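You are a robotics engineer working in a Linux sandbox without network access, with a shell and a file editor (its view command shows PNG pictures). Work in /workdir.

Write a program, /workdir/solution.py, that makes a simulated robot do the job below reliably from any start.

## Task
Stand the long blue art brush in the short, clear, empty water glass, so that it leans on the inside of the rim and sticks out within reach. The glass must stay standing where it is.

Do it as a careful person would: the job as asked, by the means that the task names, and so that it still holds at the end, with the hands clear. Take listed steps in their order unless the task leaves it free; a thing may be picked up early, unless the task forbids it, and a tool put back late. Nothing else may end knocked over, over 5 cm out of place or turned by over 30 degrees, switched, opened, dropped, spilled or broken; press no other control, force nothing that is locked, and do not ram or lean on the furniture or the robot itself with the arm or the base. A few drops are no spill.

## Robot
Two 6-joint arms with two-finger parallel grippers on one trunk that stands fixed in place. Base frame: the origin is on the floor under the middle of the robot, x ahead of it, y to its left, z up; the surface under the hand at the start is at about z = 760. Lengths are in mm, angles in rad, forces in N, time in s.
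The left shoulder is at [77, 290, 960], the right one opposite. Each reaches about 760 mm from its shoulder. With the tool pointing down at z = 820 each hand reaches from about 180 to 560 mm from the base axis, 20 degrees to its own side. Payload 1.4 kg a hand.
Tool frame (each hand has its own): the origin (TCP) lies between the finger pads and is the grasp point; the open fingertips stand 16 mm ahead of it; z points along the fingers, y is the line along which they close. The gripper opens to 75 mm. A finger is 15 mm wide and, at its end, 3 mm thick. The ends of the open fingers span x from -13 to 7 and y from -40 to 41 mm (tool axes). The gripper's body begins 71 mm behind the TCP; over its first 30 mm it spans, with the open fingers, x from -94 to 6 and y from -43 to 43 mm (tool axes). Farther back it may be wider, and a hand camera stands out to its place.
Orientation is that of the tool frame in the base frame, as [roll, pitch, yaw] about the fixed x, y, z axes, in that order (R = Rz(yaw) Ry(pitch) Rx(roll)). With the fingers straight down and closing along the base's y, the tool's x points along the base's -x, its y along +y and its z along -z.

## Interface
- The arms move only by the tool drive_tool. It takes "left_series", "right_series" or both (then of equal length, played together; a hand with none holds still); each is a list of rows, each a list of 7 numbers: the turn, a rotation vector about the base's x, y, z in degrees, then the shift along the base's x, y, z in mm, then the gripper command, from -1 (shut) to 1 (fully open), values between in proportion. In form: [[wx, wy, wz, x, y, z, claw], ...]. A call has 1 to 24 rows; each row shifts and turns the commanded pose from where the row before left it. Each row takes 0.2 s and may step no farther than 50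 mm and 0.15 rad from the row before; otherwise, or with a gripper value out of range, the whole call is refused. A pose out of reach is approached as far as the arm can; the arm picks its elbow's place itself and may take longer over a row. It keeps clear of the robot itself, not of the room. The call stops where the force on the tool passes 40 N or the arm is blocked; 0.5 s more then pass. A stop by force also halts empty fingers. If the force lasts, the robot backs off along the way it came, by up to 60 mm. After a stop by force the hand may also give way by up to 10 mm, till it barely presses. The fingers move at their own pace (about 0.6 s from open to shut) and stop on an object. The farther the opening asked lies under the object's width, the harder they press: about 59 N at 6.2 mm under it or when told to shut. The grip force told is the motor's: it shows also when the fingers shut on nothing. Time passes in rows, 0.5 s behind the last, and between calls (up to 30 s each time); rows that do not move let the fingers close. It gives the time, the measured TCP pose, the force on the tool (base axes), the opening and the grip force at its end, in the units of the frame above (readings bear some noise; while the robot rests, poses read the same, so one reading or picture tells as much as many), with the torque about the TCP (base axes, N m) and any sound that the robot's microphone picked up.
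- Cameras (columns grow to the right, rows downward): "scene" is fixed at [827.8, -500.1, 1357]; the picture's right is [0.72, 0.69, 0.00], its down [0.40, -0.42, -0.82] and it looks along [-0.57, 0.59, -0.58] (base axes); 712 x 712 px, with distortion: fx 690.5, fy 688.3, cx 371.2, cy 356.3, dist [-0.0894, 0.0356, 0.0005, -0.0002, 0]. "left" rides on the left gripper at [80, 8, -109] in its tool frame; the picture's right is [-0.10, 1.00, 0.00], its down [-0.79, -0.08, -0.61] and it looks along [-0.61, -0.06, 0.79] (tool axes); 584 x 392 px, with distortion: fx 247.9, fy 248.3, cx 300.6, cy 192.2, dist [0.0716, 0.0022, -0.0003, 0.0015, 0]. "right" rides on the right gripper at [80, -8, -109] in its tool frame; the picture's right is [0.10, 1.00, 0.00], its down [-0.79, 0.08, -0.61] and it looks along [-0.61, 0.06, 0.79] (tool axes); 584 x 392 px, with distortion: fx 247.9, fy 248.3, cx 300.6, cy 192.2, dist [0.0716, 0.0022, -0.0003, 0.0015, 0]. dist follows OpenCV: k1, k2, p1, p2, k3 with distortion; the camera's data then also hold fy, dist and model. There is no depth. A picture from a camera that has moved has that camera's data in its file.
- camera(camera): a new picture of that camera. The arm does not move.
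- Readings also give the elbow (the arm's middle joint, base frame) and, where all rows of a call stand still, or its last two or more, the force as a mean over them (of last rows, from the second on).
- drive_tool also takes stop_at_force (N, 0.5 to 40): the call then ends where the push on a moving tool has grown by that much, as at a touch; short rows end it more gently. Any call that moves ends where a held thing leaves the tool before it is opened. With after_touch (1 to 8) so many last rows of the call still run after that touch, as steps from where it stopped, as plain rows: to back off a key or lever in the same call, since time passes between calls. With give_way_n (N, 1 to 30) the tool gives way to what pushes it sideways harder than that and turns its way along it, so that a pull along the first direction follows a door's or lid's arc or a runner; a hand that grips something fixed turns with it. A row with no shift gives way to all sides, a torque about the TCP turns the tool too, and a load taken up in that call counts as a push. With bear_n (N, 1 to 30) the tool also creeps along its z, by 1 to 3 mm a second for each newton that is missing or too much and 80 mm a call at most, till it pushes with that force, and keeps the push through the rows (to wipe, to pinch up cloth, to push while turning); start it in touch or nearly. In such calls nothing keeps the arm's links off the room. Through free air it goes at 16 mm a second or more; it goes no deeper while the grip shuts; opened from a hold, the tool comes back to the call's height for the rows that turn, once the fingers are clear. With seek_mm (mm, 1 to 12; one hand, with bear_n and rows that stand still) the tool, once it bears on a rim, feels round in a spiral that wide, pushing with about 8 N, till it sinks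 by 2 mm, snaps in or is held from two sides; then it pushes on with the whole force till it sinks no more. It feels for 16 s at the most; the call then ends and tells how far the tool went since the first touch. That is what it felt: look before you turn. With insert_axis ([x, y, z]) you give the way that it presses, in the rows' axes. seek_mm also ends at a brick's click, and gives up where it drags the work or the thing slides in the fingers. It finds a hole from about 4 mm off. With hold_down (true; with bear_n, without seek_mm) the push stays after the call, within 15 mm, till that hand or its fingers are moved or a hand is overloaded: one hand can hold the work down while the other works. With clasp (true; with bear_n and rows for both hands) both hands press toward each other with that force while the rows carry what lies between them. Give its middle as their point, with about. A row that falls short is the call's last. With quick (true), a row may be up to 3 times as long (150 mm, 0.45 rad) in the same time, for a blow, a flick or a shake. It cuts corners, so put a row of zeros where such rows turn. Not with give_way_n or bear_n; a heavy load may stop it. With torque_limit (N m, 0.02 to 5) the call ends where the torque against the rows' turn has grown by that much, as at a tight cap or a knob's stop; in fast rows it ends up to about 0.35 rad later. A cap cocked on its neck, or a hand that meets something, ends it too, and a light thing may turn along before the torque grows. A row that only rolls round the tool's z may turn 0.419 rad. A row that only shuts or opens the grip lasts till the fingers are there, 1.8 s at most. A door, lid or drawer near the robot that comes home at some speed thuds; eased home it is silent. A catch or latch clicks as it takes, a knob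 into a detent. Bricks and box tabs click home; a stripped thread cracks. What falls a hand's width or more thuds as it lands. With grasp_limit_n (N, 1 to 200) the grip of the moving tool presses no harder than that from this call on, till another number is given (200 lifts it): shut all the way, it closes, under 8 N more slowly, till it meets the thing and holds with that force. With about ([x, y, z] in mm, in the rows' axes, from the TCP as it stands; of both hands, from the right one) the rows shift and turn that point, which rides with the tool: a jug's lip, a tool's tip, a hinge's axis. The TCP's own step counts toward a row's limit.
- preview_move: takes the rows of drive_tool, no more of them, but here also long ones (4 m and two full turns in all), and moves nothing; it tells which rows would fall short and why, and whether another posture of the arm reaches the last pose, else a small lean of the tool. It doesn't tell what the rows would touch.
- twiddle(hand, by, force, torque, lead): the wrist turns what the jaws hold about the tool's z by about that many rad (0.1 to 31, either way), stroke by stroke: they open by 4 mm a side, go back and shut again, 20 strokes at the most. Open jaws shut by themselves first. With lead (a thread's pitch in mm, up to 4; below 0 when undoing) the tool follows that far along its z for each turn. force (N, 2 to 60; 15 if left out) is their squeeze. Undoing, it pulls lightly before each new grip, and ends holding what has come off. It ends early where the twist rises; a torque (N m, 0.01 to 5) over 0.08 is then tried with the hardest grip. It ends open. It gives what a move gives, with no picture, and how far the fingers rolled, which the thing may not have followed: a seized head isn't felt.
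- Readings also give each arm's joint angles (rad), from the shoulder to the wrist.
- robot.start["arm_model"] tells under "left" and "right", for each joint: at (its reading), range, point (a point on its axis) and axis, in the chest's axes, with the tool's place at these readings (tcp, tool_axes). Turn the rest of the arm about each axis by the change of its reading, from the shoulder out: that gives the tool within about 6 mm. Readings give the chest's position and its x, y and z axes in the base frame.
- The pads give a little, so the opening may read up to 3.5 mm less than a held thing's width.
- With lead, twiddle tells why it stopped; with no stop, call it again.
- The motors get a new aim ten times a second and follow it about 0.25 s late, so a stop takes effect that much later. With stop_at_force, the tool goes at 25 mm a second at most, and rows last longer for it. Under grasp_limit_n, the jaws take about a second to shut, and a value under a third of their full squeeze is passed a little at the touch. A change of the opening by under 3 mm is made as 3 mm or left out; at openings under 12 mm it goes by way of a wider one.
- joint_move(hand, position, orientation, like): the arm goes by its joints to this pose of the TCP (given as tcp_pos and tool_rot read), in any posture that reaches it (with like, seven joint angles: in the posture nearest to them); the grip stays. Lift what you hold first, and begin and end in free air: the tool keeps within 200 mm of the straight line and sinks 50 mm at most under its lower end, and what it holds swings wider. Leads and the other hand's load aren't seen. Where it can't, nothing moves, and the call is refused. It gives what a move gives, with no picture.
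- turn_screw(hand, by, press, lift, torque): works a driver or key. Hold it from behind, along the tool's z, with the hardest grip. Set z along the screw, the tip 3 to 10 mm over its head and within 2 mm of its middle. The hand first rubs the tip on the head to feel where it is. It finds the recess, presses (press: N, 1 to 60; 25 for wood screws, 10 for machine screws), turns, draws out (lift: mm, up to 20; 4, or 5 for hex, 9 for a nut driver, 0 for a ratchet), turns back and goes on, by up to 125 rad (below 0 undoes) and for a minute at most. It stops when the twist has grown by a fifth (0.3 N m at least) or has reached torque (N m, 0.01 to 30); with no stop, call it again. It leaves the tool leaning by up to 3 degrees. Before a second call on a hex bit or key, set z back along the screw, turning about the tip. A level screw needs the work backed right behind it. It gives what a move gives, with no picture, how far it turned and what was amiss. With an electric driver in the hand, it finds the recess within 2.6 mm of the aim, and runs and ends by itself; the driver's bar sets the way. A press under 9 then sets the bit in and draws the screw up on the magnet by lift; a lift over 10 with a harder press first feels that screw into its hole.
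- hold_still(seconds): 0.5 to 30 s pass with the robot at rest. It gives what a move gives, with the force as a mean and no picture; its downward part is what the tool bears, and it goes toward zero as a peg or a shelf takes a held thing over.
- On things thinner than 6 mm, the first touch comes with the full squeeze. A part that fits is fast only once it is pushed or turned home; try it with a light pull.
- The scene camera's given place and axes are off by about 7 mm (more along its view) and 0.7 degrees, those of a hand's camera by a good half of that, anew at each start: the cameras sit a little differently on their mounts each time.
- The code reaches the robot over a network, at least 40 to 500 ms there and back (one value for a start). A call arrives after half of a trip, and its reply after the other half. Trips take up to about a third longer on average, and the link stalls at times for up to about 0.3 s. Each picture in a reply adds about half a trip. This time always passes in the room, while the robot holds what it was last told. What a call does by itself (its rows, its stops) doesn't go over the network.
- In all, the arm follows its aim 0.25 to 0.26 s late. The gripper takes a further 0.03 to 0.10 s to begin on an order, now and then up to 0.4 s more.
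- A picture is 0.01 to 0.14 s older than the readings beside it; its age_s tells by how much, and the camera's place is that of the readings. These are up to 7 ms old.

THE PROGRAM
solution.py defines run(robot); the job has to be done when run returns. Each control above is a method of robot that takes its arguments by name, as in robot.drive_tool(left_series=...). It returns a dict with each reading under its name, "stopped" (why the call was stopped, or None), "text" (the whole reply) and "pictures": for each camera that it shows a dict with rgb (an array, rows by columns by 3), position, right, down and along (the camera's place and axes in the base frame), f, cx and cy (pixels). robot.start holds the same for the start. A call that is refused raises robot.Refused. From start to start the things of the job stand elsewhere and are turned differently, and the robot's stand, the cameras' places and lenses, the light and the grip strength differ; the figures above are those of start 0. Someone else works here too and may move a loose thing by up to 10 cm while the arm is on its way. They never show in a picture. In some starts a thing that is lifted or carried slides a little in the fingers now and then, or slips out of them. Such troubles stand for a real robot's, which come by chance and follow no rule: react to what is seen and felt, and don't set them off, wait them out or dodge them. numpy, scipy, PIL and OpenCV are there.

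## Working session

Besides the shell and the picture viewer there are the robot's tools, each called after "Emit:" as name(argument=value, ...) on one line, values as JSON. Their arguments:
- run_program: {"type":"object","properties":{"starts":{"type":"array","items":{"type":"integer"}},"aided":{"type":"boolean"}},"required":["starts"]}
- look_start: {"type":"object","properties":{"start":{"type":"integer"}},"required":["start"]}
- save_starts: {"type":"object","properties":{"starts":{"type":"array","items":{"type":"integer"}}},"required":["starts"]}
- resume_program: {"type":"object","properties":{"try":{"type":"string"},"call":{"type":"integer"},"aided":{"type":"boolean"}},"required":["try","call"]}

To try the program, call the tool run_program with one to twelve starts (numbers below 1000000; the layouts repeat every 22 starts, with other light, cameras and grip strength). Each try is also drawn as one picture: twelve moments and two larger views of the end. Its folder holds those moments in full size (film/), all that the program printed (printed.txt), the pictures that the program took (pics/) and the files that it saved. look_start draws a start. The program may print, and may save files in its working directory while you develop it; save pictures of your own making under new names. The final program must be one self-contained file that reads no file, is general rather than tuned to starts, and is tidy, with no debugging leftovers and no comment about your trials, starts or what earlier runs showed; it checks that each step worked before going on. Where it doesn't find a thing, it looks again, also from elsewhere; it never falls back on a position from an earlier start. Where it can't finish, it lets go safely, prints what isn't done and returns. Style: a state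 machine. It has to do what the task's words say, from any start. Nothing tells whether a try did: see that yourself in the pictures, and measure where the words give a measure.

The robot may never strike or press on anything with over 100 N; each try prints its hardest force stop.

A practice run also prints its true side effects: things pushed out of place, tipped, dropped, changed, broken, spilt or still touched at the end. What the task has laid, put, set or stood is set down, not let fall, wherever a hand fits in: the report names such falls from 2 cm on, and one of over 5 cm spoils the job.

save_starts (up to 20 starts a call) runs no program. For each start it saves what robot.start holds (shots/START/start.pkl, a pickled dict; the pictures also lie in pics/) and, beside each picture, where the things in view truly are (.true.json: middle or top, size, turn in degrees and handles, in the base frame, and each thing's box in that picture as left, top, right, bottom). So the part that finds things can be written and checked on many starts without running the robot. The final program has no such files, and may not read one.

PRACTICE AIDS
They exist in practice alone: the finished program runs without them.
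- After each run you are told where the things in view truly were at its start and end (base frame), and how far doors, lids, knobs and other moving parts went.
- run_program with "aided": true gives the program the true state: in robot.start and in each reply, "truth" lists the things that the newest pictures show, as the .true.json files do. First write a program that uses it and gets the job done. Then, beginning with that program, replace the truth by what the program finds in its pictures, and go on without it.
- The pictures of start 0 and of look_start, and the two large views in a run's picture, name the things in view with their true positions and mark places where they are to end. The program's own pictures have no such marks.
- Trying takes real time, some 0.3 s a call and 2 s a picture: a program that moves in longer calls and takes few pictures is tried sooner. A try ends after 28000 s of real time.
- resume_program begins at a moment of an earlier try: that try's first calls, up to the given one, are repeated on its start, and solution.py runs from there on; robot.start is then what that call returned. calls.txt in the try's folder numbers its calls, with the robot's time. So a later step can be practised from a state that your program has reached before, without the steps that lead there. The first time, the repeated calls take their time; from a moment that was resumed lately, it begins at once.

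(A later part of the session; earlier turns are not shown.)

Emit:
run_program(starts=[3,9,12,16,25,31], aided=true)

```text
start 3: the program ran to its end; ended at 236 s after 188 calls; force stops 0; side effects: none; picture: runs/021_start3/film.png
truly, at the start (base frame, mm): art brush middle [627.0, 128.0, 765.0], turned -142.0 degrees; water jar top [455.0, 6.0, 769.0], turned 116.0 degrees; brush water glass middle [455.0, 6.0, 815.0], turned 116.0 degrees; pink dye pad lid middle [483.0, -280.0, 778.0], turned -111.0 degrees; pink dye ink pad middle [483.0, -280.0, 773.0], turned -111.0 degrees; yellow blending tool middle [357.0, -364.0, 796.0], turned -135.0 degrees; coral dye pad lid middle [468.0, -318.0, 778.0], turned -111.0 degrees; coral dye ink pad middle [468.0, -318.0, 773.0], turned -111.0 degrees; pink blending tool middle [407.0, -414.0, 796.0], turned -135.0 degrees; orange card flap middle [608.0, -219.0, 768.0], turned to -0.0 degrees (shut 0.0, open 178.0)
truly, at the end (base frame, mm): art brush middle [428.0, 13.0, 869.0], turned 172.0 degrees; water jar top [455.0, 6.0, 769.0], turned 116.0 degrees; brush water glass middle [455.0, 6.0, 815.0], turned 116.0 degrees; pink dye pad lid middle [483.0, -280.0, 778.0], turned -111.0 degrees; pink dye ink pad middle [483.0, -280.0, 773.0], turned -111.0 degrees; coral dye pad lid middle [468.0, -318.0, 778.0], turned -111.0 degrees; coral dye ink pad middle [468.0, -318.0, 773.0], turned -111.0 degrees
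truly, parts that move: orange card flap turns from 0 (shut) to 178 (open) degrees: -0 at the start, -0 to -0 on the way, -0 at the end; leaf folder flap turns from 0 (shut) to 178 (open) degrees: -0 at the start, -0 to -0 on the way, -0 at the end; flower folder flap turns from 0 (shut) to 178 (open) degrees: -0 at the start, -0 to -0 on the way, -0 at the end; dragonfly greeting card front turns from 0 (shut) to 178 (open) degrees: -0 at the start, -0 to -0 on the way, -0 at the end; peach card blank front turns from 0 (shut) to 178 (open) degrees: 2.4 at the start, 2.4 to 2.4 on the way, 2.4 at the end
out [627.1 129.5] -143 d 592
out [636. 119.] -178 d 604
out [648.  131.6] 176 d 612
out [665.  136.9] 176 d 627
IN [ 40. -25.   0.] step_back
out [643.6 120.1] 174 d 611
out [650.  118.8] 177 d 617
halt stopped in row 4 (left hand): the held thing left the tool; the commanded pose is now the measured one
out [656.2 119.9] 180 d 623
survey
plan
post_lookout
approach
descend
pinch
carry
aim
insert
release
verify
finish
Done: the brush stands in the glass and leans on the rim.

start 9: the program ran to its end; ended at 253 s after 145 calls; force stops 0; side effects: none; picture: runs/021_start9/film.png
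truly, at the start (base frame, mm): art brush middle [622.0, 113.0, 765.0], turned 86.0 degrees; water jar top [429.0, -40.0, 769.0], turned -139.0 degrees; brush water glass middle [429.0, -40.0, 815.0], turned -139.0 degrees; pink dye pad lid middle [447.0, -315.0, 778.0], turned -111.0 degrees; pink dye ink pad middle [447.0, -315.0, 773.0], turned -111.0 degrees; yellow blending tool middle [322.0, -400.0, 796.0], turned -135.0 degrees; coral dye pad lid middle [433.0, -354.0, 778.0], turned -111.0 degrees; coral dye ink pad middle [433.0, -354.0, 773.0], turned -111.0 degrees; orange card flap middle [573.0, -255.0, 768.0], turned to -0.0 degrees (shut 0.0, open 178.0); pink blending tool middle [371.0, -449.0, 796.0], turned -135.0 degrees; wooden stamp middle [233.0, -453.0, 772.0], turned -127.0 degrees
truly, at the end (base frame, mm): art brush middle [407.0, -23.0, 869.0], turned 157.0 degrees; water jar top [429.0, -40.0, 769.0], turned -139.0 degrees; orange card flap middle [573.0, -255.0, 768.0], turned to -0.0 degrees (shut 0.0, open 178.0); orange greeting card middle [593.0, -293.0, 767.0], turned -156.0 degrees; brush water glass middle [429.0, -40.0, 815.0], turned -139.0 degrees; glass craft mat middle [666.0, -246.0, 763.0], turned -135.0 degrees; dragonfly greeting card front middle [704.0, -210.0, 771.0], turned to -0.0 degrees (shut 0.0, open 178.0); dragonfly greeting card middle [704.0, -210.0, 769.0], turned -130.0 degrees; pink dye pad lid middle [447.0, -315.0, 778.0], turned -111.0 degrees; pink dye ink pad middle [447.0, -315.0, 773.0], turned -111.0 degrees; pale pink greeting card front middle [665.0, -320.0, 771.0], turned to -0.0 degrees (shut 0.0, open 178.0); coral dye pad lid middle [433.0, -354.0, 778.0], turned -111.0 degrees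; coral dye ink pad middle [433.0, -354.0, 773.0], turned -111.0 degrees; flower folder flap middle [809.0, -95.0, 774.0], turned to -0.0 degrees (shut 0.0, open 178.0); flower embossing folder middle [809.0, -95.0, 772.0], turned -113.0 degrees; leaf folder flap middle [810.0, -48.0, 769.0], turned to -0.0 degrees (shut 0.0, open 178.0)
truly, parts that move: orange card flap turns from 0 (shut) to 178 (open) degrees: -0 at the start, -0 to -0 on the way, -0 at the end; leaf folder flap turns from 0 (shut) to 178 (open) degrees: -0 at the start, -0 to -0 on the way, -0 at the end; flower folder flap turns from 0 (shut) to 178 (open) degrees: -0 at the start, -0 to -0 on the way, -0 at the end; peach card blank front turns from 0 (shut) to 178 (open) degrees: 2.4 at the start, 2.4 to 2.4 on the way, 2.4 at the end; dragonfly greeting card front turns from 0 (shut) to 178 (open) degrees: -0 at the start, -0 to -0 on the way, -0 at the end; pale pink greeting card front turns from 0 (shut) to 178 (open) degrees: -0 at the start, -0 to -0 on the way, -0 at the end
out [625.2 108. ] 86 d 597
  the brush is not between the fingers
out [606.7 111.4] 89 d 578
out [654.4 125.4] 99 d 620
halt stopped in row 3 (left hand): the held thing left the tool; the commanded pose is now the measured one
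IN [40. 38. -4.] slide
out [660.  130.8] 98 d 623
halt stopped in row 4 (left hand): the held thing left the tool; the commanded pose is now the measured one
out [677.5 136.5] 91 d 639
survey
plan
approach
descend
slide
step_back
survey
plan
post_lookout
approach
descend
pinch
carry
aim
insert
release
verify
finish
Done: the brush stands in the glass and leans on the rim.

start 12: the program ran to its end; ended at 231 s after 139 calls; force stops 0; side effects: none; picture: runs/021_start12/film.png
truly, at the start (base frame, mm): art brush middle [609.0, 163.0, 765.0], turned 75.0 degrees; water jar top [411.0, -111.0, 769.0], turned 74.0 degrees; brush water glass middle [411.0, -111.0, 815.0], turned 74.0 degrees; pink dye pad lid middle [483.0, -280.0, 778.0], turned -111.0 degrees; pink dye ink pad middle [483.0, -280.0, 773.0], turned -111.0 degrees; yellow blending tool middle [357.0, -364.0, 796.0], turned -135.0 degrees; coral dye pad lid middle [468.0, -318.0, 778.0], turned -111.0 degrees; coral dye ink pad middle [468.0, -318.0, 773.0], turned -111.0 degrees; pink blending tool middle [407.0, -414.0, 796.0], turned -135.0 degrees; wooden stamp middle [269.0, -417.0, 772.0], turned -127.0 degrees; orange card flap middle [608.0, -219.0, 768.0], turned to -0.0 degrees (shut 0.0, open 178.0); wooden stamp middle [325.0, -453.0, 772.0], turned -141.0 degrees; yellow pigment pad lid middle [567.0, -380.0, 815.0], turned -164.0 degrees; orange greeting card middle [629.0, -258.0, 767.0], turned -156.0 degrees; yellow pigment ink pad middle [567.0, -380.0, 809.0], turned -164.0 degrees; red pigment pad lid middle [569.0, -379.0, 797.0], turned -159.0 degrees
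truly, at the end (base frame, mm): art brush middle [388.0, -98.0, 869.0], turned 151.0 degrees; water jar top [411.0, -111.0, 769.0], turned 74.0 degrees; pink dye pad lid middle [483.0, -280.0, 778.0], turned -111.0 degrees; coral dye pad lid middle [468.0, -318.0, 778.0], turned -111.0 degrees; yellow pigment pad lid middle [567.0, -380.0, 815.0], turned -164.0 degrees; pink dye ink pad middle [483.0, -280.0, 773.0], turned -111.0 degrees; coral dye ink pad middle [468.0, -318.0, 773.0], turned -111.0 degrees; yellow pigment ink pad middle [567.0, -380.0, 809.0], turned -164.0 degrees; yellow blending tool middle [357.0, -364.0, 796.0], turned -135.0 degrees; red pigment ink pad middle [569.0, -379.0, 791.0], turned -159.0 degrees; green pigment ink pad middle [569.0, -375.0, 773.0], turned -157.0 degrees; brush water glass middle [411.0, -111.0, 815.0], turned 74.0 degrees; orange card flap middle [608.0, -219.0, 768.0], turned to -0.0 degrees (shut 0.0, open 178.0); orange greeting card middle [629.0, -258.0, 767.0], turned -156.0 degrees; pale pink greeting card front middle [700.0, -284.0, 771.0], turned to -0.0 degrees (shut 0.0, open 178.0); pale pink greeting card middle [700.0, -284.0, 770.0], turned -149.0 degrees
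truly, parts that move: orange card flap turns from 0 (shut) to 178 (open) degrees: -0 at the start, -0 to -0 on the way, -0 at the end; leaf folder flap turns from 0 (shut) to 178 (open) degrees: -0 at the start, -0 to -0 on the way, -0 at the end; flower folder flap turns from 0 (shut) to 178 (open) degrees: -0 at the start, -0 to -0 on the way, -0 at the end; peach card blank front turns from 0 (shut) to 178 (open) degrees: 2.4 at the start, 2.4 to 2.4 on the way, 2.4 at the end; pale pink greeting card front turns from 0 (shut) to 178 (open) degrees: -0 at the start, -0 to -0 on the way, -0 at the end
out [605.5 153.4] 77 d 565
out [643.4 153. ] 94 d 602
  the brush is not between the fingers
out [627.5 151.4] 97 d 587
out [652.5 163.1] 126 d 608
  the brush is not where it was
IN [40. 38.  0.] approach
out [680.3 184.1] 151 d 631
out [688.1 200. ] 156 d 636
survey
plan
post_lookout
approach
descend
pinch
carry
aim
insert
release
verify
finish
Done: the brush stands in the glass and leans on the rim.

start 16: the program ran to its end; ended at 279 s after 228 calls; force stops 0; side effects: none; picture: runs/021_start16/film.png
truly, at the start (base frame, mm): art brush middle [588.0, 154.0, 765.0], turned 99.0 degrees; water jar top [367.0, -29.0, 769.0], turned 27.0 degrees; brush water glass middle [367.0, -29.0, 815.0], turned 27.0 degrees; pink dye pad lid middle [483.0, -280.0, 778.0], turned -111.0 degrees; pink dye ink pad middle [483.0, -280.0, 773.0], turned -111.0 degrees; yellow blending tool middle [357.0, -364.0, 796.0], turned -135.0 degrees; coral dye pad lid middle [468.0, -318.0, 778.0], turned -111.0 degrees; coral dye ink pad middle [468.0, -318.0, 773.0], turned -111.0 degrees; orange card flap middle [608.0, -219.0, 768.0], turned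 to -0.0 degrees (shut 0.0, open 178.0); pink blending tool middle [407.0, -414.0, 796.0], turned -135.0 degrees; wooden stamp middle [269.0, -417.0, 772.0], turned -127.0 degrees; orange greeting card middle [629.0, -258.0, 767.0], turned -156.0 degrees; wooden stamp middle [325.0, -453.0, 772.0], turned -141.0 degrees; yellow pigment pad lid middle [567.0, -380.0, 815.0], turned -164.0 degrees; yellow pigment ink pad middle [567.0, -380.0, 809.0], turned -164.0 degrees; red pigment pad lid middle [569.0, -379.0, 797.0], turned -159.0 degrees
truly, at the end (base frame, mm): art brush middle [342.0, -17.0, 868.0], turned 158.0 degrees; water jar top [367.0, -29.0, 769.0], turned 27.0 degrees; pink dye pad lid middle [483.0, -280.0, 778.0], turned -111.0 degrees; pink dye ink pad middle [483.0, -280.0, 773.0], turned -111.0 degrees; coral dye pad lid middle [468.0, -318.0, 778.0], turned -111.0 degrees; brush water glass middle [367.0, -29.0, 815.0], turned 27.0 degrees; orange card flap middle [608.0, -219.0, 768.0], turned to -0.0 degrees (shut 0.0, open 178.0); orange greeting card middle [629.0, -258.0, 767.0], turned -156.0 degrees; yellow blending tool middle [357.0, -364.0, 796.0], turned -135.0 degrees; pink blending tool middle [407.0, -414.0, 796.0], turned -135.0 degrees; glass craft mat middle [702.0, -210.0, 763.0], turned -135.0 degrees; dragonfly greeting card front middle [739.0, -175.0, 771.0], turned to -0.0 degrees (shut 0.0, open 178.0); dragonfly greeting card middle [739.0, -175.0, 769.0], turned -130.0 degrees; wooden stamp middle [325.0, -453.0, 772.0], turned -141.0 degrees; wooden stamp middle [269.0, -417.0, 772.0], turned -127.0 degrees
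truly, parts that move: orange card flap turns from 0 (shut) to 178 (open) degrees: -0 at the start, -0 to -0 on the way, -0 at the end; leaf folder flap turns from 0 (shut) to 178 (open) degrees: -0 at the start, -0 to -0 on the way, -0 at the end; flower folder flap turns from 0 (shut) to 178 (open) degrees: -0 at the start, -0 to -0 on the way, -0 at the end; dragonfly greeting card front turns from 0 (shut) to 178 (open) degrees: -0 at the start, -0 to -0 on the way, -0 at the end; peach card blank front turns from 0 (shut) to 178 (open) degrees: 2.4 at the start, 2.4 to 2.4 on the way, 2.4 at the end
out [598.2 154.9] 99 d 557
halt stopped in row 3 (left hand): the held thing left the tool; the commanded pose is now the measured one
out [606.8 158.9] 106 d 565
out [628.8 182.3] 159 d 581
out [639.5 194. ] 178 d 589
IN [ 30. -25.  -4.] step_back
out [640.5 186.2] 151 d 592
out [644.7 204. ] 176 d 593
out [657.3 217.4] 174 d 603
out [673.  226.5] 173 d 617
survey
plan
post_lookout
approach
descend
pinch
carry
aim
insert
release
verify
finish
Done: the brush stands in the glass and leans on the rim.

start 25: the program ran to its end; ended at 306 s after 239 calls; force stops 0; side effects: none; picture: runs/021_start25/film.png
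truly, at the start (base frame, mm): art brush middle [627.0, 128.0, 765.0], turned -142.0 degrees; water jar top [455.0, 6.0, 769.0], turned 116.0 degrees; brush water glass middle [455.0, 6.0, 815.0], turned 116.0 degrees; pink dye pad lid middle [483.0, -280.0, 778.0], turned -111.0 degrees; yellow blending tool middle [357.0, -364.0, 796.0], turned -135.0 degrees; pink dye ink pad middle [483.0, -280.0, 773.0], turned -111.0 degrees; coral dye pad lid middle [468.0, -318.0, 778.0], turned -111.0 degrees; coral dye ink pad middle [468.0, -318.0, 773.0], turned -111.0 degrees; wooden stamp middle [269.0, -417.0, 772.0], turned -127.0 degrees; pink blending tool middle [407.0, -414.0, 796.0], turned -135.0 degrees; orange card flap middle [608.0, -219.0, 768.0], turned to -0.0 degrees (shut 0.0, open 178.0)
truly, at the end (base frame, mm): art brush middle [428.0, 15.0, 869.0], turned 147.0 degrees; water jar top [455.0, 6.0, 769.0], turned 116.0 degrees; pink dye pad lid middle [483.0, -280.0, 778.0], turned -111.0 degrees; pink dye ink pad middle [483.0, -280.0, 773.0], turned -111.0 degrees; coral dye pad lid middle [468.0, -318.0, 778.0], turned -111.0 degrees; brush water glass middle [455.0, 6.0, 815.0], turned 116.0 degrees; coral dye ink pad middle [468.0, -318.0, 773.0], turned -111.0 degrees; orange card flap middle [608.0, -219.0, 768.0], turned to -0.0 degrees (shut 0.0, open 178.0); yellow blending tool middle [357.0, -364.0, 796.0], turned -135.0 degrees; orange greeting card middle [629.0, -258.0, 767.0], turned -156.0 degrees; pale pink greeting card front middle [700.0, -284.0, 771.0], turned to -0.0 degrees (shut 0.0, open 178.0); glass craft mat middle [702.0, -210.0, 763.0], turned -135.0 degrees; dragonfly greeting card front middle [739.0, -175.0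, 771.0], turned to -0.0 degrees (shut 0.0, open 178.0); dragonfly greeting card middle [739.0, -175.0, 769.0], turned -130.0 degrees; wooden stamp middle [269.0, -417.0, 772.0], turned -127.0 degrees
truly, parts that move: orange card flap turns from 0 (shut) to 178 (open) degrees: -0 at the start, -0 to -0 on the way, -0 at the end; leaf folder flap turns from 0 (shut) to 178 (open) degrees: -0 at the start, -0 to -0 on the way, -0 at the end; flower folder flap turns from 0 (shut) to 178 (open) degrees: -0 at the start, -0 to -0 on the way, -0 at the end; dragonfly greeting card front turns from 0 (shut) to 178 (open) degrees: -0 at the start, -0 to -0 on the way, -0 at the end; peach card blank front turns from 0 (shut) to 178 (open) degrees: 2.4 at the start, 2.4 to 2.4 on the way, 2.4 at the end; pale pink greeting card front turns from 0 (shut) to 178 (open) degrees: -0 at the start, -0 to -0 on the way, -0 at the end
out [624.8 133.3] -143 d 589
out [630.5 122. ] -173 d 598
out [634.9 124.4] -176 d 601
out [642.  129.5] 177 d 606
IN [ 30. -25.  -2.] step_back
out [638.  124.5] -178 d 604
out [650.1 135.6] -178 d 613
out [657.6 140. ] -178 d 619
out [665.4 146. ] -179 d 625
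survey
plan
post_lookout
approach
descend
pinch
carry
aim
replan
post_lookout
carry
aim
insert
release
verify
finish
Done: the brush stands in the glass and leans on the rim.

start 31: the program ran to its end; ended at 185 s after 142 calls; force stops 0; side effects: none; picture: runs/021_start31/film.png
truly, at the start (base frame, mm): art brush middle [622.0, 113.0, 765.0], turned 86.0 degrees; water jar top [429.0, -40.0, 769.0], turned -139.0 degrees; brush water glass middle [429.0, -40.0, 815.0], turned -139.0 degrees; pink dye pad lid middle [447.0, -315.0, 778.0], turned -111.0 degrees; pink dye ink pad middle [447.0, -315.0, 773.0], turned -111.0 degrees; yellow blending tool middle [322.0, -399.0, 796.0], turned -135.0 degrees; coral dye pad lid middle [433.0, -353.0, 778.0], turned -111.0 degrees; coral dye ink pad middle [433.0, -353.0, 773.0], turned -111.0 degrees; orange card flap middle [573.0, -255.0, 768.0], turned to -0.0 degrees (shut 0.0, open 178.0); pink blending tool middle [371.0, -449.0, 796.0], turned -135.0 degrees; wooden stamp middle [233.0, -453.0, 772.0], turned -127.0 degrees
truly, at the end (base frame, mm): art brush middle [405.0, -26.0, 869.0], turned 163.0 degrees; water jar top [429.0, -40.0, 769.0], turned -139.0 degrees; orange card flap middle [573.0, -255.0, 768.0], turned to -0.0 degrees (shut 0.0, open 178.0); brush water glass middle [429.0, -40.0, 815.0], turned -139.0 degrees; orange greeting card middle [593.0, -293.0, 767.0], turned -156.0 degrees; glass craft mat middle [667.0, -246.0, 763.0], turned -135.0 degrees; dragonfly greeting card front middle [704.0, -210.0, 771.0], turned to -0.0 degrees (shut 0.0, open 178.0); dragonfly greeting card middle [704.0, -210.0, 769.0], turned -130.0 degrees; pink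 dye pad lid middle [447.0, -315.0, 778.0], turned -111.0 degrees; pink dye ink pad middle [447.0, -315.0, 773.0], turned -111.0 degrees; pale pink greeting card front middle [665.0, -319.0, 771.0], turned to -0.0 degrees (shut 0.0, open 178.0); pale pink greeting card middle [665.0, -319.0, 770.0], turned -149.0 degrees; yellow pigment pad lid middle [531.0, -415.0, 815.0], turned -164.0 degrees; coral dye pad lid middle [433.0, -353.0, 778.0], turned -111.0 degrees; yellow pigment ink pad middle [531.0, -415.0, 809.0], turned -164.0 degrees; coral dye ink pad middle [433.0, -353.0, 773.0], turned -111.0 degrees
truly, parts that move: orange card flap turns from 0 (shut) to 178 (open) degrees: -0 at the start, -0 to -0 on the way, -0 at the end; leaf folder flap turns from 0 (shut) to 178 (open) degrees: -0 at the start, -0 to -0 on the way, -0 at the end; flower folder flap turns from 0 (shut) to 178 (open) degrees: -0 at the start, -0 to -0 on the way, -0 at the end; peach card blank front turns from 0 (shut) to 178 (open) degrees: 2.4 at the start, 2.4 to 2.4 on the way, 2.4 at the end; dragonfly greeting card front turns from 0 (shut) to 178 (open) degrees: -0 at the start, -0 to -0 on the way, -0 at the end; pale pink greeting card front turns from 0 (shut) to 178 (open) degrees: -0 at the start, -0 to -0 on the way, -0 at the end
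out [619.1 123.5] 87 d 586
  the brush is not under the hand
out [666.2 147.3] 83 d 625
halt stopped in row 5 (left hand): the held thing left the tool; the commanded pose is now the measured one
IN [ 40.  38. -12.] slide
out [664.5 145.7] 91 d 624
out [686.4 148.3] 83 d 645
survey
plan
approach
descend
slide
step_back
survey
plan
approach
descend
slide
step_back
survey
plan
post_lookout
approach
descend
pinch
carry
aim
insert
release
verify
finish
Done: the brush stands in the glass and leans on the rim.
```

```bash
cd /workdir; grep -v "seen\|rim #" runs/021_start9/debug.txt | sed -n 1,92p | cut -c1-230
```

```text
     keys ['stopped', 'text', 'taken', 'truth', 'pictures']
     FIT mis 0.5 mid [625.2 108.  764.4] d [-0.7  3.7 -0.1] dang 0.1 glass [432.7 -43.4] corr [(array([0.2, 0. , 0. ]), array([-0. , -0.2,  0.4]))]
       TRUE [622.0, 113.0, 765.0] 86.0 0 [225.0, 9.0, 10.0] [760.0, 770.0] [429.0, -40.0] rel err [-0.5 -1.6 -0.6]
     SLIDE left Grasp(bristles_down=False, reach=130.0, camera_down=False, pitch=40, skew=38, roll=-4)
   #2 left rows 14 t 5.6 p [607.4 146.9 840.1] lag [-1.2  0.9  5.1] tw 0.012 st 59 F [-5.0, 1.3, 0.1] w 33.5  
     FIT mis 0.7 mid [626.3 105.2 764.4] d [ 1.1 -2.8 -0. ] dang 0.4 glass [433.8 -45.4] corr [(array([-2.1,  0.9,  0.7]), array([-0.9,  1.6,  0.7])), (array([0.1, 0. , 0. ]), array([ 0.6, -1.2,  0.3]))]
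       TRUE [622.0, 113.0, 765.0] 86.0 0 [225.0, 9.0, 10.0] [760.0, 770.0] [429.0, -40.0] rel err [-0.5 -2.4 -0.6]
   #5 left rows 6 t 9.6 p [629.3 131.4 799.3] lag [-1.6  3.4  3.7] tw 0.007 st 41 F [-8.1, 2.8, 0.4] w 33.5  
     FIT mis 0.8 mid [629.  105.5 764.3] d [-0.5 -5.6  2.9] dang 2.1 glass [433.8 -45.4] corr [(array([-1.8,  0.1,  0.7]), array([0.3, 3.5, 0. ]))]
       TRUE [622.0, 113.0, 765.0] 86.0 0 [225.0, 9.0, 10.0] [760.0, 770.0] [429.0, -40.0] rel err [ 2.2 -2.1 -0.7]
   #7 left rows 2 t 11.7 p [630.5 125.  792.5] lag [0.6 3.5 5.2] tw 0.005 st 39 F [1.0, 1.0, 0.6] w 33.5  
   #8 left rows 6 t 14.0 p [635.5 122.5 785. ] lag [ 7.9  1.1 18.2] tw 0.035 st 42 F [0.9, 0.2, 2.7] w 33.5  
   #9 left rows 3 t 15.6 p [637.8 121.6 779.2] lag [10.2  0.2 17.4] tw 0.043 st 42 F [-3.1, 2.1, 2.9] w 33.5  
   #10 left rows 3 t 17.1 p [639.3 121.4 777.1] lag [11.7 -0.  20.3] tw 0.051 st 42 F [-4.1, 2.1, 3.5] w 33.5  
   #11 left rows 3 t 18.7 p [639.5 121.3 776.8] lag [11.9 -0.1 25. ] tw 0.052 st 42 F [-2.8, 1.7, 4.1] w 33.5  
   #12 left rows 2 t 20.0 p [638.4 121.5 777.7] lag [10.8  0.1  9.9] tw 0.046 st 42 F [-3.4, 0.5, 0.5] w 33.5  
     FIT mis 0.7 mid [626.5 103.6 764.3] d [-1.4 -3.6  2.5] dang 2.5 glass [433.8 -45.4] corr [(array([-2. , -0.6,  0.6]), array([ 1.4,  3.6, -0.6]))]
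       TRUE [617.0, 113.0, 765.0] 87.0 3 [225.0, 9.0, 10.0] [760.0, 770.0] [429.0, -40.0] rel err [ 4.7 -4.  -0.7]
  the brush is not between the fingers
   #14 left rows 4 t 22.6 p [622.7 142.5 830.3] lag [ 2.  -0.9 -5.6] tw 0.014 st 54 F [9.7, -3.3, -1.8] w 33.5  
     FIT mis 0.5 mid [606.7 111.4 764.5] d [-0.7  1.9 -0. ] dang 0.1 glass [432.7 -43.3] corr [(array([0.2, 0.1, 0. ]), array([-0. , -0.1,  0.1]))]
       TRUE [603.0, 115.0, 764.0] 87.0 90 [225.0, 9.0, 10.0] [757.0, 771.0] [429.0, -40.0] rel err [-0.  -0.3  0.5]
     SLIDE left Grasp(bristles_down=False, reach=130.0, camera_down=False, pitch=30, skew=38, roll=-6)
   #16 left rows 8 t 26.8 p [594.5 144.3 848.4] lag [4.  1.6 9.3] tw 0.024 st 50 F [2.4, -0.1, 1.5] w 33.5  
     FIT mis 0.6 mid [607.7 106.3 764.3] d [ 1.  -5.1 -0.2] dang 0.5 glass [433.7 -45.6] corr [(array([-1.8,  0.6,  1.4]), array([-0.8,  1.9,  1.2])), (array([0.1, 0. , 0. ]), array([ 0.5, -1.3,  0.3]))]
       TRUE [603.0, 115.0, 764.0] 87.0 90 [225.0, 9.0, 10.0] [757.0, 771.0] [429.0, -40.0] rel err [-0.  -3.1  0.3]
   #19 left rows 6 t 31.1 p [604.5 128.  797.4] lag [-0.   1.1  5.1] tw 0.003 st 35 F [-7.4, 2.8, 0.7] w 33.5  
   #20 left rows 2 t 32.5 p [609.7 127.8 799.8] lag [1.2 0.4 3.4] tw 0.005 st 36 F [-1.1, -0.3, 0.1] w 33.5  
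     FIT mis 0.5 mid [609.8 107.5 764.1] d [ 0.4 -3.4  2.5] dang 1.9 glass [433.7 -45.6] corr [(array([-1.6,  0.1,  0.3]), array([-0.3,  2.2,  1.7]))]
       TRUE [603.0, 115.0, 764.0] 87.0 90 [225.0, 9.0, 10.0] [757.0, 771.0] [429.0, -40.0] rel err [ 2.1 -1.9  0.1]
   #22 left rows 2 t 34.6 p [609.  127.1 791.4] lag [ 0.8 -0.8  3.8] tw 0.006 st 39 F [1.8, -0.6, 0.7] w 33.5  
   #23 left rows 5 t 36.5 p [610.9 127.1 781.4] lag [ 2.4 -1.9 13.2] tw 0.015 st 40 F [-3.4, 1.1, 3.4] w 33.5  
   #24 left rows 3 t 38.2 p [610.7 127.4 778.5] lag [ 2.2 -1.6 15.3] tw 0.013 st 40 F [-5.1, 1.7, 4.2] w 33.5  
   #25 left rows 3 t 39.8 p [610.9 128.1 778. ] lag [ 2.4 -0.9 19.8] tw 0.011 st 41 F [-10.5, 2.7, 5.4] w 33.5  
   #26 left rows 2 t 41.1 p [610.6 127.3 778.7] lag [ 2.1 -1.7  9.7] tw 0.013 st 40 F [-8.5, 3.0, 2.5] w 33.5  
     FIT mis 0.5 mid [609.9 110.3 764.2] d [-0.2 -0.4  3. ] dang 1.9 glass [433.7 -45.6] corr [(array([ 0.1, -0.1,  0.3]), array([ 0.2,  0.4, -0.1]))]
       TRUE [606.0, 115.0, 764.0] 89.0 106 [225.0, 9.0, 10.0] [755.0, 773.0] [429.0, -40.0] rel err [-0.8  0.9  0.2]
   #28 left rows 4 t 43.9 p [610.4 126.9 778.3] lag [ 1.9 -2.1  9.3] tw 0.011 st 40 F [-6.3, 1.8, 1.4] w 19.6  
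   #29 left rows 3 t 45.4 p [611.2 127.7 778. ] lag [ 2.7 -1.3 14. ] tw 0.013 st 40 F [0.9, 0.1, 2.5] w 19.6  
   #30 left rows 4 t 47.1 p [612.4 126.8 778. ] lag [ 3.9 -2.2 14. ] tw 0.018 st 40 F [-4.7, 1.0, 2.4] w 12.7  
   #31 left rows 3 t 48.7 p [614.  126.  777.2] lag [ 5.5 -3.  18.2] tw 0.024 st 41 F [-4.0, 1.1, 5.8] w 12.7  
   #32 left rows 2 t 50.1 p [614.3 126.5 778.1] lag [ 5.8 -2.5 10.9] tw 0.024 st 40 F [-0.3, -0.5, 1.6] w 12.7  
   #33 left rows 9 t 52.9 p [648.7 141.1 779.3] lag [ 0.2 -5.6 12.1] tw 0.012 st 5 F [-9.3, 0.8, 2.0] w 12.7  
   #34 left rows 4 t 55.7 p [648.5 139.5 779.9] lag [ 0.  -7.2 12.7] tw 0.013 st 5 F [0.4, -0.8, -0.2] w 33.8  
   #35 left rows 5 t 57.6 p [631.  154.2 835.3] lag [ 0.6 -1.4 -7.6] tw 0.011 st 14 F [12.9, -2.5, 0.0] w 33.8  
     FIT mis 0.5 mid [654.4 125.4 764.5] d [-0.9  2.4 -0. ] dang 0.2 glass [432.7 -43.3] corr [(array([0.2, 0.1, 0. ]), array([-0. , -0.1,  0.2]))]
       TRUE [652.0, 131.0, 765.0] 100.0 18 [225.0, 9.0, 10.0] [759.0, 771.0] [429.0, -40.0] rel err [-1.3 -2.3 -0.5]
     SLIDE left Grasp(bristles_down=False, reach=130.0, camera_down=False, pitch=40, skew=38, roll=-4)
   #37 left rows 7 t 61.4 p [632.2 155.1 848. ] lag [ 2.6 -3.6 13. ] tw 0.021 st 54 F [5.6, -0.7, 1.1] w 33.8  
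     FIT mis 0.7 mid [655.8 124.3 764.5] d [ 1.4 -1.1 -0. ] dang 0.3 glass [433.9 -44. ] corr [(array([-1.9,  0.6,  0.9]), array([-1.2,  0.7,  0.3])), (array([ 0.1,  0. , -0. ]), array([ 0.9, -0.6,  0.4]))]
       TRUE [652.0, 131.0, 765.0] 100.0 18 [225.0, 9.0, 10.0] [759.0, 771.0] [429.0, -40.0] rel err [-1.1 -2.7 -0.5]
   #40 left rows 6 t 65.6 p [653.5 150.4 795.8] lag [ 1.5 -0.6  6.8] tw 0.013 st 33 F [-9.5, 1.8, 1.3] w 33.8  
   #41 left rows 2 t 67.0 p [653.8 148.4 799.6] lag [0.8 0.3 4.5] tw 0.011 st 32 F [-9.2, 1.8, 0.3] w 33.8  
     FIT mis 0.6 mid [658.7 125.8 764.4] d [ 0.4 -4.4  1.6] dang 1.8 glass [433.9 -44. ] corr [(array([-1.1, -0.3,  0.7]), array([-0.2,  2.8,  0.2]))]
       TRUE [652.0, 131.0, 765.0] 100.0 18 [225.0, 9.0, 10.0] [759.0, 771.0] [429.0, -40.0] rel err [ 1.8 -1.2 -0.6]
   #43 left rows 2 t 69.2 p [654.  144.9 796.2] lag [1.3 1.9 9.1] tw 0.015 st 32 F [4.1, -0.3, 0.1] w 33.8  
   #44 left rows 2 t 70.6 p [656.1 142.8 795.2] lag [ 3.9  1.3 12.8] tw 0.015 st 33 F [-1.1, 0.9, 1.5] w 33.8  
   #45 left rows 2 t 71.9 p [653.7 142.3 790.4] lag [ 4.2  0.3 11.7] tw 0.017 st 34 F [0.2, 0.6, 1.8] w 33.8  
   #46 left rows 5 t 74.0 p [653.6 141.9 777.6] lag [ 4.3 -1.1 16.8] tw 0.023 st 35 F [-1.3, 1.5, 3.0] w 33.8  
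   #47 left rows 3 t 75.5 p [653.9 141.9 776.3] lag [ 4.6 -1.1 20.5] tw 0.024 st 35 F [-4.8, 1.7, 5.0] w 33.8  
   #48 left rows 2 t 76.9 p [653.9 142.  777.2] lag [ 4.6 -1.   9.9] tw 0.022 st 35 F [-4.6, 0.7, 1.9] w 33.8  
     FIT mis 0.6 mid [657.4 123.6 764.3] d [ 0.4 -2.4  1.8] dang 1.4 glass [433.9 -44. ] corr [(array([-1.7, -0.2,  0.3]), array([-0.3,  2.4, -0.4]))]
       TRUE [653.0, 131.0, 765.0] 99.0 18 [225.0, 9.0, 10.0] [759.0, 771.0] [429.0, -40.0] rel err [-0.6 -3.4 -0.7]
   #50 left rows 4 t 79.5 p [653.4 141.9 776.7] lag [ 4.1 -1.1  9.4] tw 0.018 st 35 F [-7.0, 0.9, 1.1] w 19.8  
   #51 left rows 3 t 81.1 p [653.5 142.  776.7] lag [ 4.2 -1.  14.4] tw 0.018 st 35 F [-3.6, 1.3, 2.9] w 19.8  
   #52 left rows 4 t 83.0 p [657.5 141.3 781.3] lag [ 8.2 -1.7 19. ] tw 0.038 st 35 F [-0.7, 0.6, 0.0] w 11.8 stopped in row 3 (left hand): the held thing left the tool; the commanded pose is now the measured one 
   #53 left rows 4 t 84.7 p [637.  157.7 832.2] lag [ 0.6 -1.4 -7.7] tw 0.007 st 48 F [12.2, -2.7, -1.6] w 33.8  
     FIT mis 0.5 mid [660.  130.8 764.4] d [-1.   3.4 -0.1] dang 0.0 glass [432.7 -43.3] corr [(array([0.2, 0. , 0. ]), array([-0. , -0.2,  0.3]))]
       TRUE [658.0, 136.0, 765.0] 98.0 36 [225.0, 9.0, 10.0] [757.0, 772.0] [429.0, -40.0] rel err [-1.7 -1.9 -0.6]
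     SLIDE left Grasp(bristles_down=False, reach=130.0, camera_down=False, pitch=40, skew=38, roll=-6)
   #55 left rows 7 t 88.8 p [637.2 162.1 844.4] lag [ 2.2 -1.5  9.5] tw 0.020 st 52 F [1.6, 0.0, 1.2] w 33.8  
     FIT mis 0.7 mid [661.4 128.8 764.4] d [ 1.4 -1.9 -0. ] dang 0.4 glass [434.  -44.7] corr [(array([-1.9,  0.6,  1. ]), array([-1.1,  1.2,  0.3])), (array([0.1, 0. , 0. ]), array([ 0.8, -0.9,  0.5]))]
       TRUE [658.0, 136.0, 765.0] 98.0 36 [225.0, 9.0, 10.0] [757.0, 772.0] [429.0, -40.0] rel err [-1.6 -2.4 -0.6]
   #58 left rows 6 t 93.1 p [656.9 154.4 797.4] lag [-0.4  1.8  4.6] tw 0.011 st 29 F [-8.0, 2.0, 0.7] w 33.8  
   #59 left rows 2 t 94.4 p [660.8 152.4 801. ] lag [0.8 3.  3.3] tw 0.009 st 28 F [-9.7, 1.7, 1.5] w 33.8  
     FIT mis 0.6 mid [664.1 129.4 764.4] d [ 0.6 -4.4  1.7] dang 1.8 glass [434.  -44.7] corr [(array([-1.3, -0.2,  0.6]), array([-0.4,  2.8,  0.2]))]
       TRUE [658.0, 136.0, 765.0] 98.0 36 [225.0, 9.0, 10.0] [757.0, 772.0] [429.0, -40.0] rel err [ 1.2 -1.9 -0.6]
   #61 left rows 2 t 96.6 p [661.2 145.8 796.9] lag [2.5 1.2 8.1] tw 0.013 st 30 F [-1.8, 1.3, 1.3] w 33.8  
   #62 left rows 2 t 98.0 p [657.7 145.3 788.8] lag [ 0.7 -1.2  4.9] tw 0.003 st 31 F [-0.3, 0.8, 1.3] w 33.8  
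   #63 left rows 2 t 99.7 p [659.1 148.2 788.7] lag [ 0.3 -0.7  1.6] tw 0.001 st 31 F [-9.2, 1.5, 0.8] w 33.8  
   #64 left rows 5 t 101.7 p [659.8 147.1 779.1] lag [ 0.6 -1.2  7.6] tw 0.004 st 32 F [5.4, -0.2, 0.0] w 33.8  
   #65 left rows 3 t 103.2 p [659.6 147.1 777.6] lag [ 0.4 -1.2 11.1] tw 0.003 st 32 F [-6.3, 1.2, 2.5] w 33.9  
   #66 left rows 3 t 104.8 p [659.6 147.3 777.2] lag [ 0.4 -1.  15.7] tw 0.004 st 33 F [-7.3, 1.6, 5.8] w 33.9  
   #67 left rows 2 t 106.1 p [659.6 147.2 777.7] lag [ 0.4 -1.1  9.5] tw 0.003 st 32 F [-2.7, 0.8, 3.7] w 33.9  
     FIT mis 0.6 mid [663.6 128.2 764.3] d [ 0.3 -2.   1.8] dang 1.5 glass [434.  -44.7] corr [(array([-1.7, -0.2,  0.3]), array([-0.3,  2. ,  0. ]))]
       TRUE [658.0, 136.0, 765.0] 98.0 36 [225.0, 9.0, 10.0] [757.0, 772.0] [429.0, -40.0] rel err [ 0.6 -3.  -0.7]
   #69 left rows 4 t 108.7 p [661.7 146.2 777.7] lag [ 2.5 -2.1  9.5] tw 0.014 st 32 F [0.5, 0.1, 2.3] w 19.9  
   #70 left rows 3 t 110.3 p [662.9 146.9 776.9] lag [ 3.7 -1.4 13.7] tw 0.021 st 33 F [-0.1, 0.7, 4.6] w 19.9  
   #71 left rows 4 t 112.1 p [664.3 145.8 778.7] lag [ 5.1 -2.5 15.5] tw 0.027 st 33 F [-7.8, 1.7, 3.4] w 13.7  
   #72 left rows 3 t 113.8 p [665.3 145.8 778.8] lag [ 6.1 -2.5 20.6] tw 0.028 st 33 F [-6.1, 1.0, 5.2] w 13.4  
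   #73 left rows 2 t 115.2 p [665.4 146.  779.3] lag [ 6.2 -2.3 10.5] tw 0.028 st 32 F [-2.6, 0.6, 2.2] w 13.4  
   #74 left rows 7 t 117.2 p [678.1 147.8 782.3] lag [-10.  -10.7  13.5] tw 0.025 st 6 F [1.7, -0.5, 0.1] w 13.0 stopped in row 4 (left hand): the held thing left the tool; the commanded pose is now the measured one 
```

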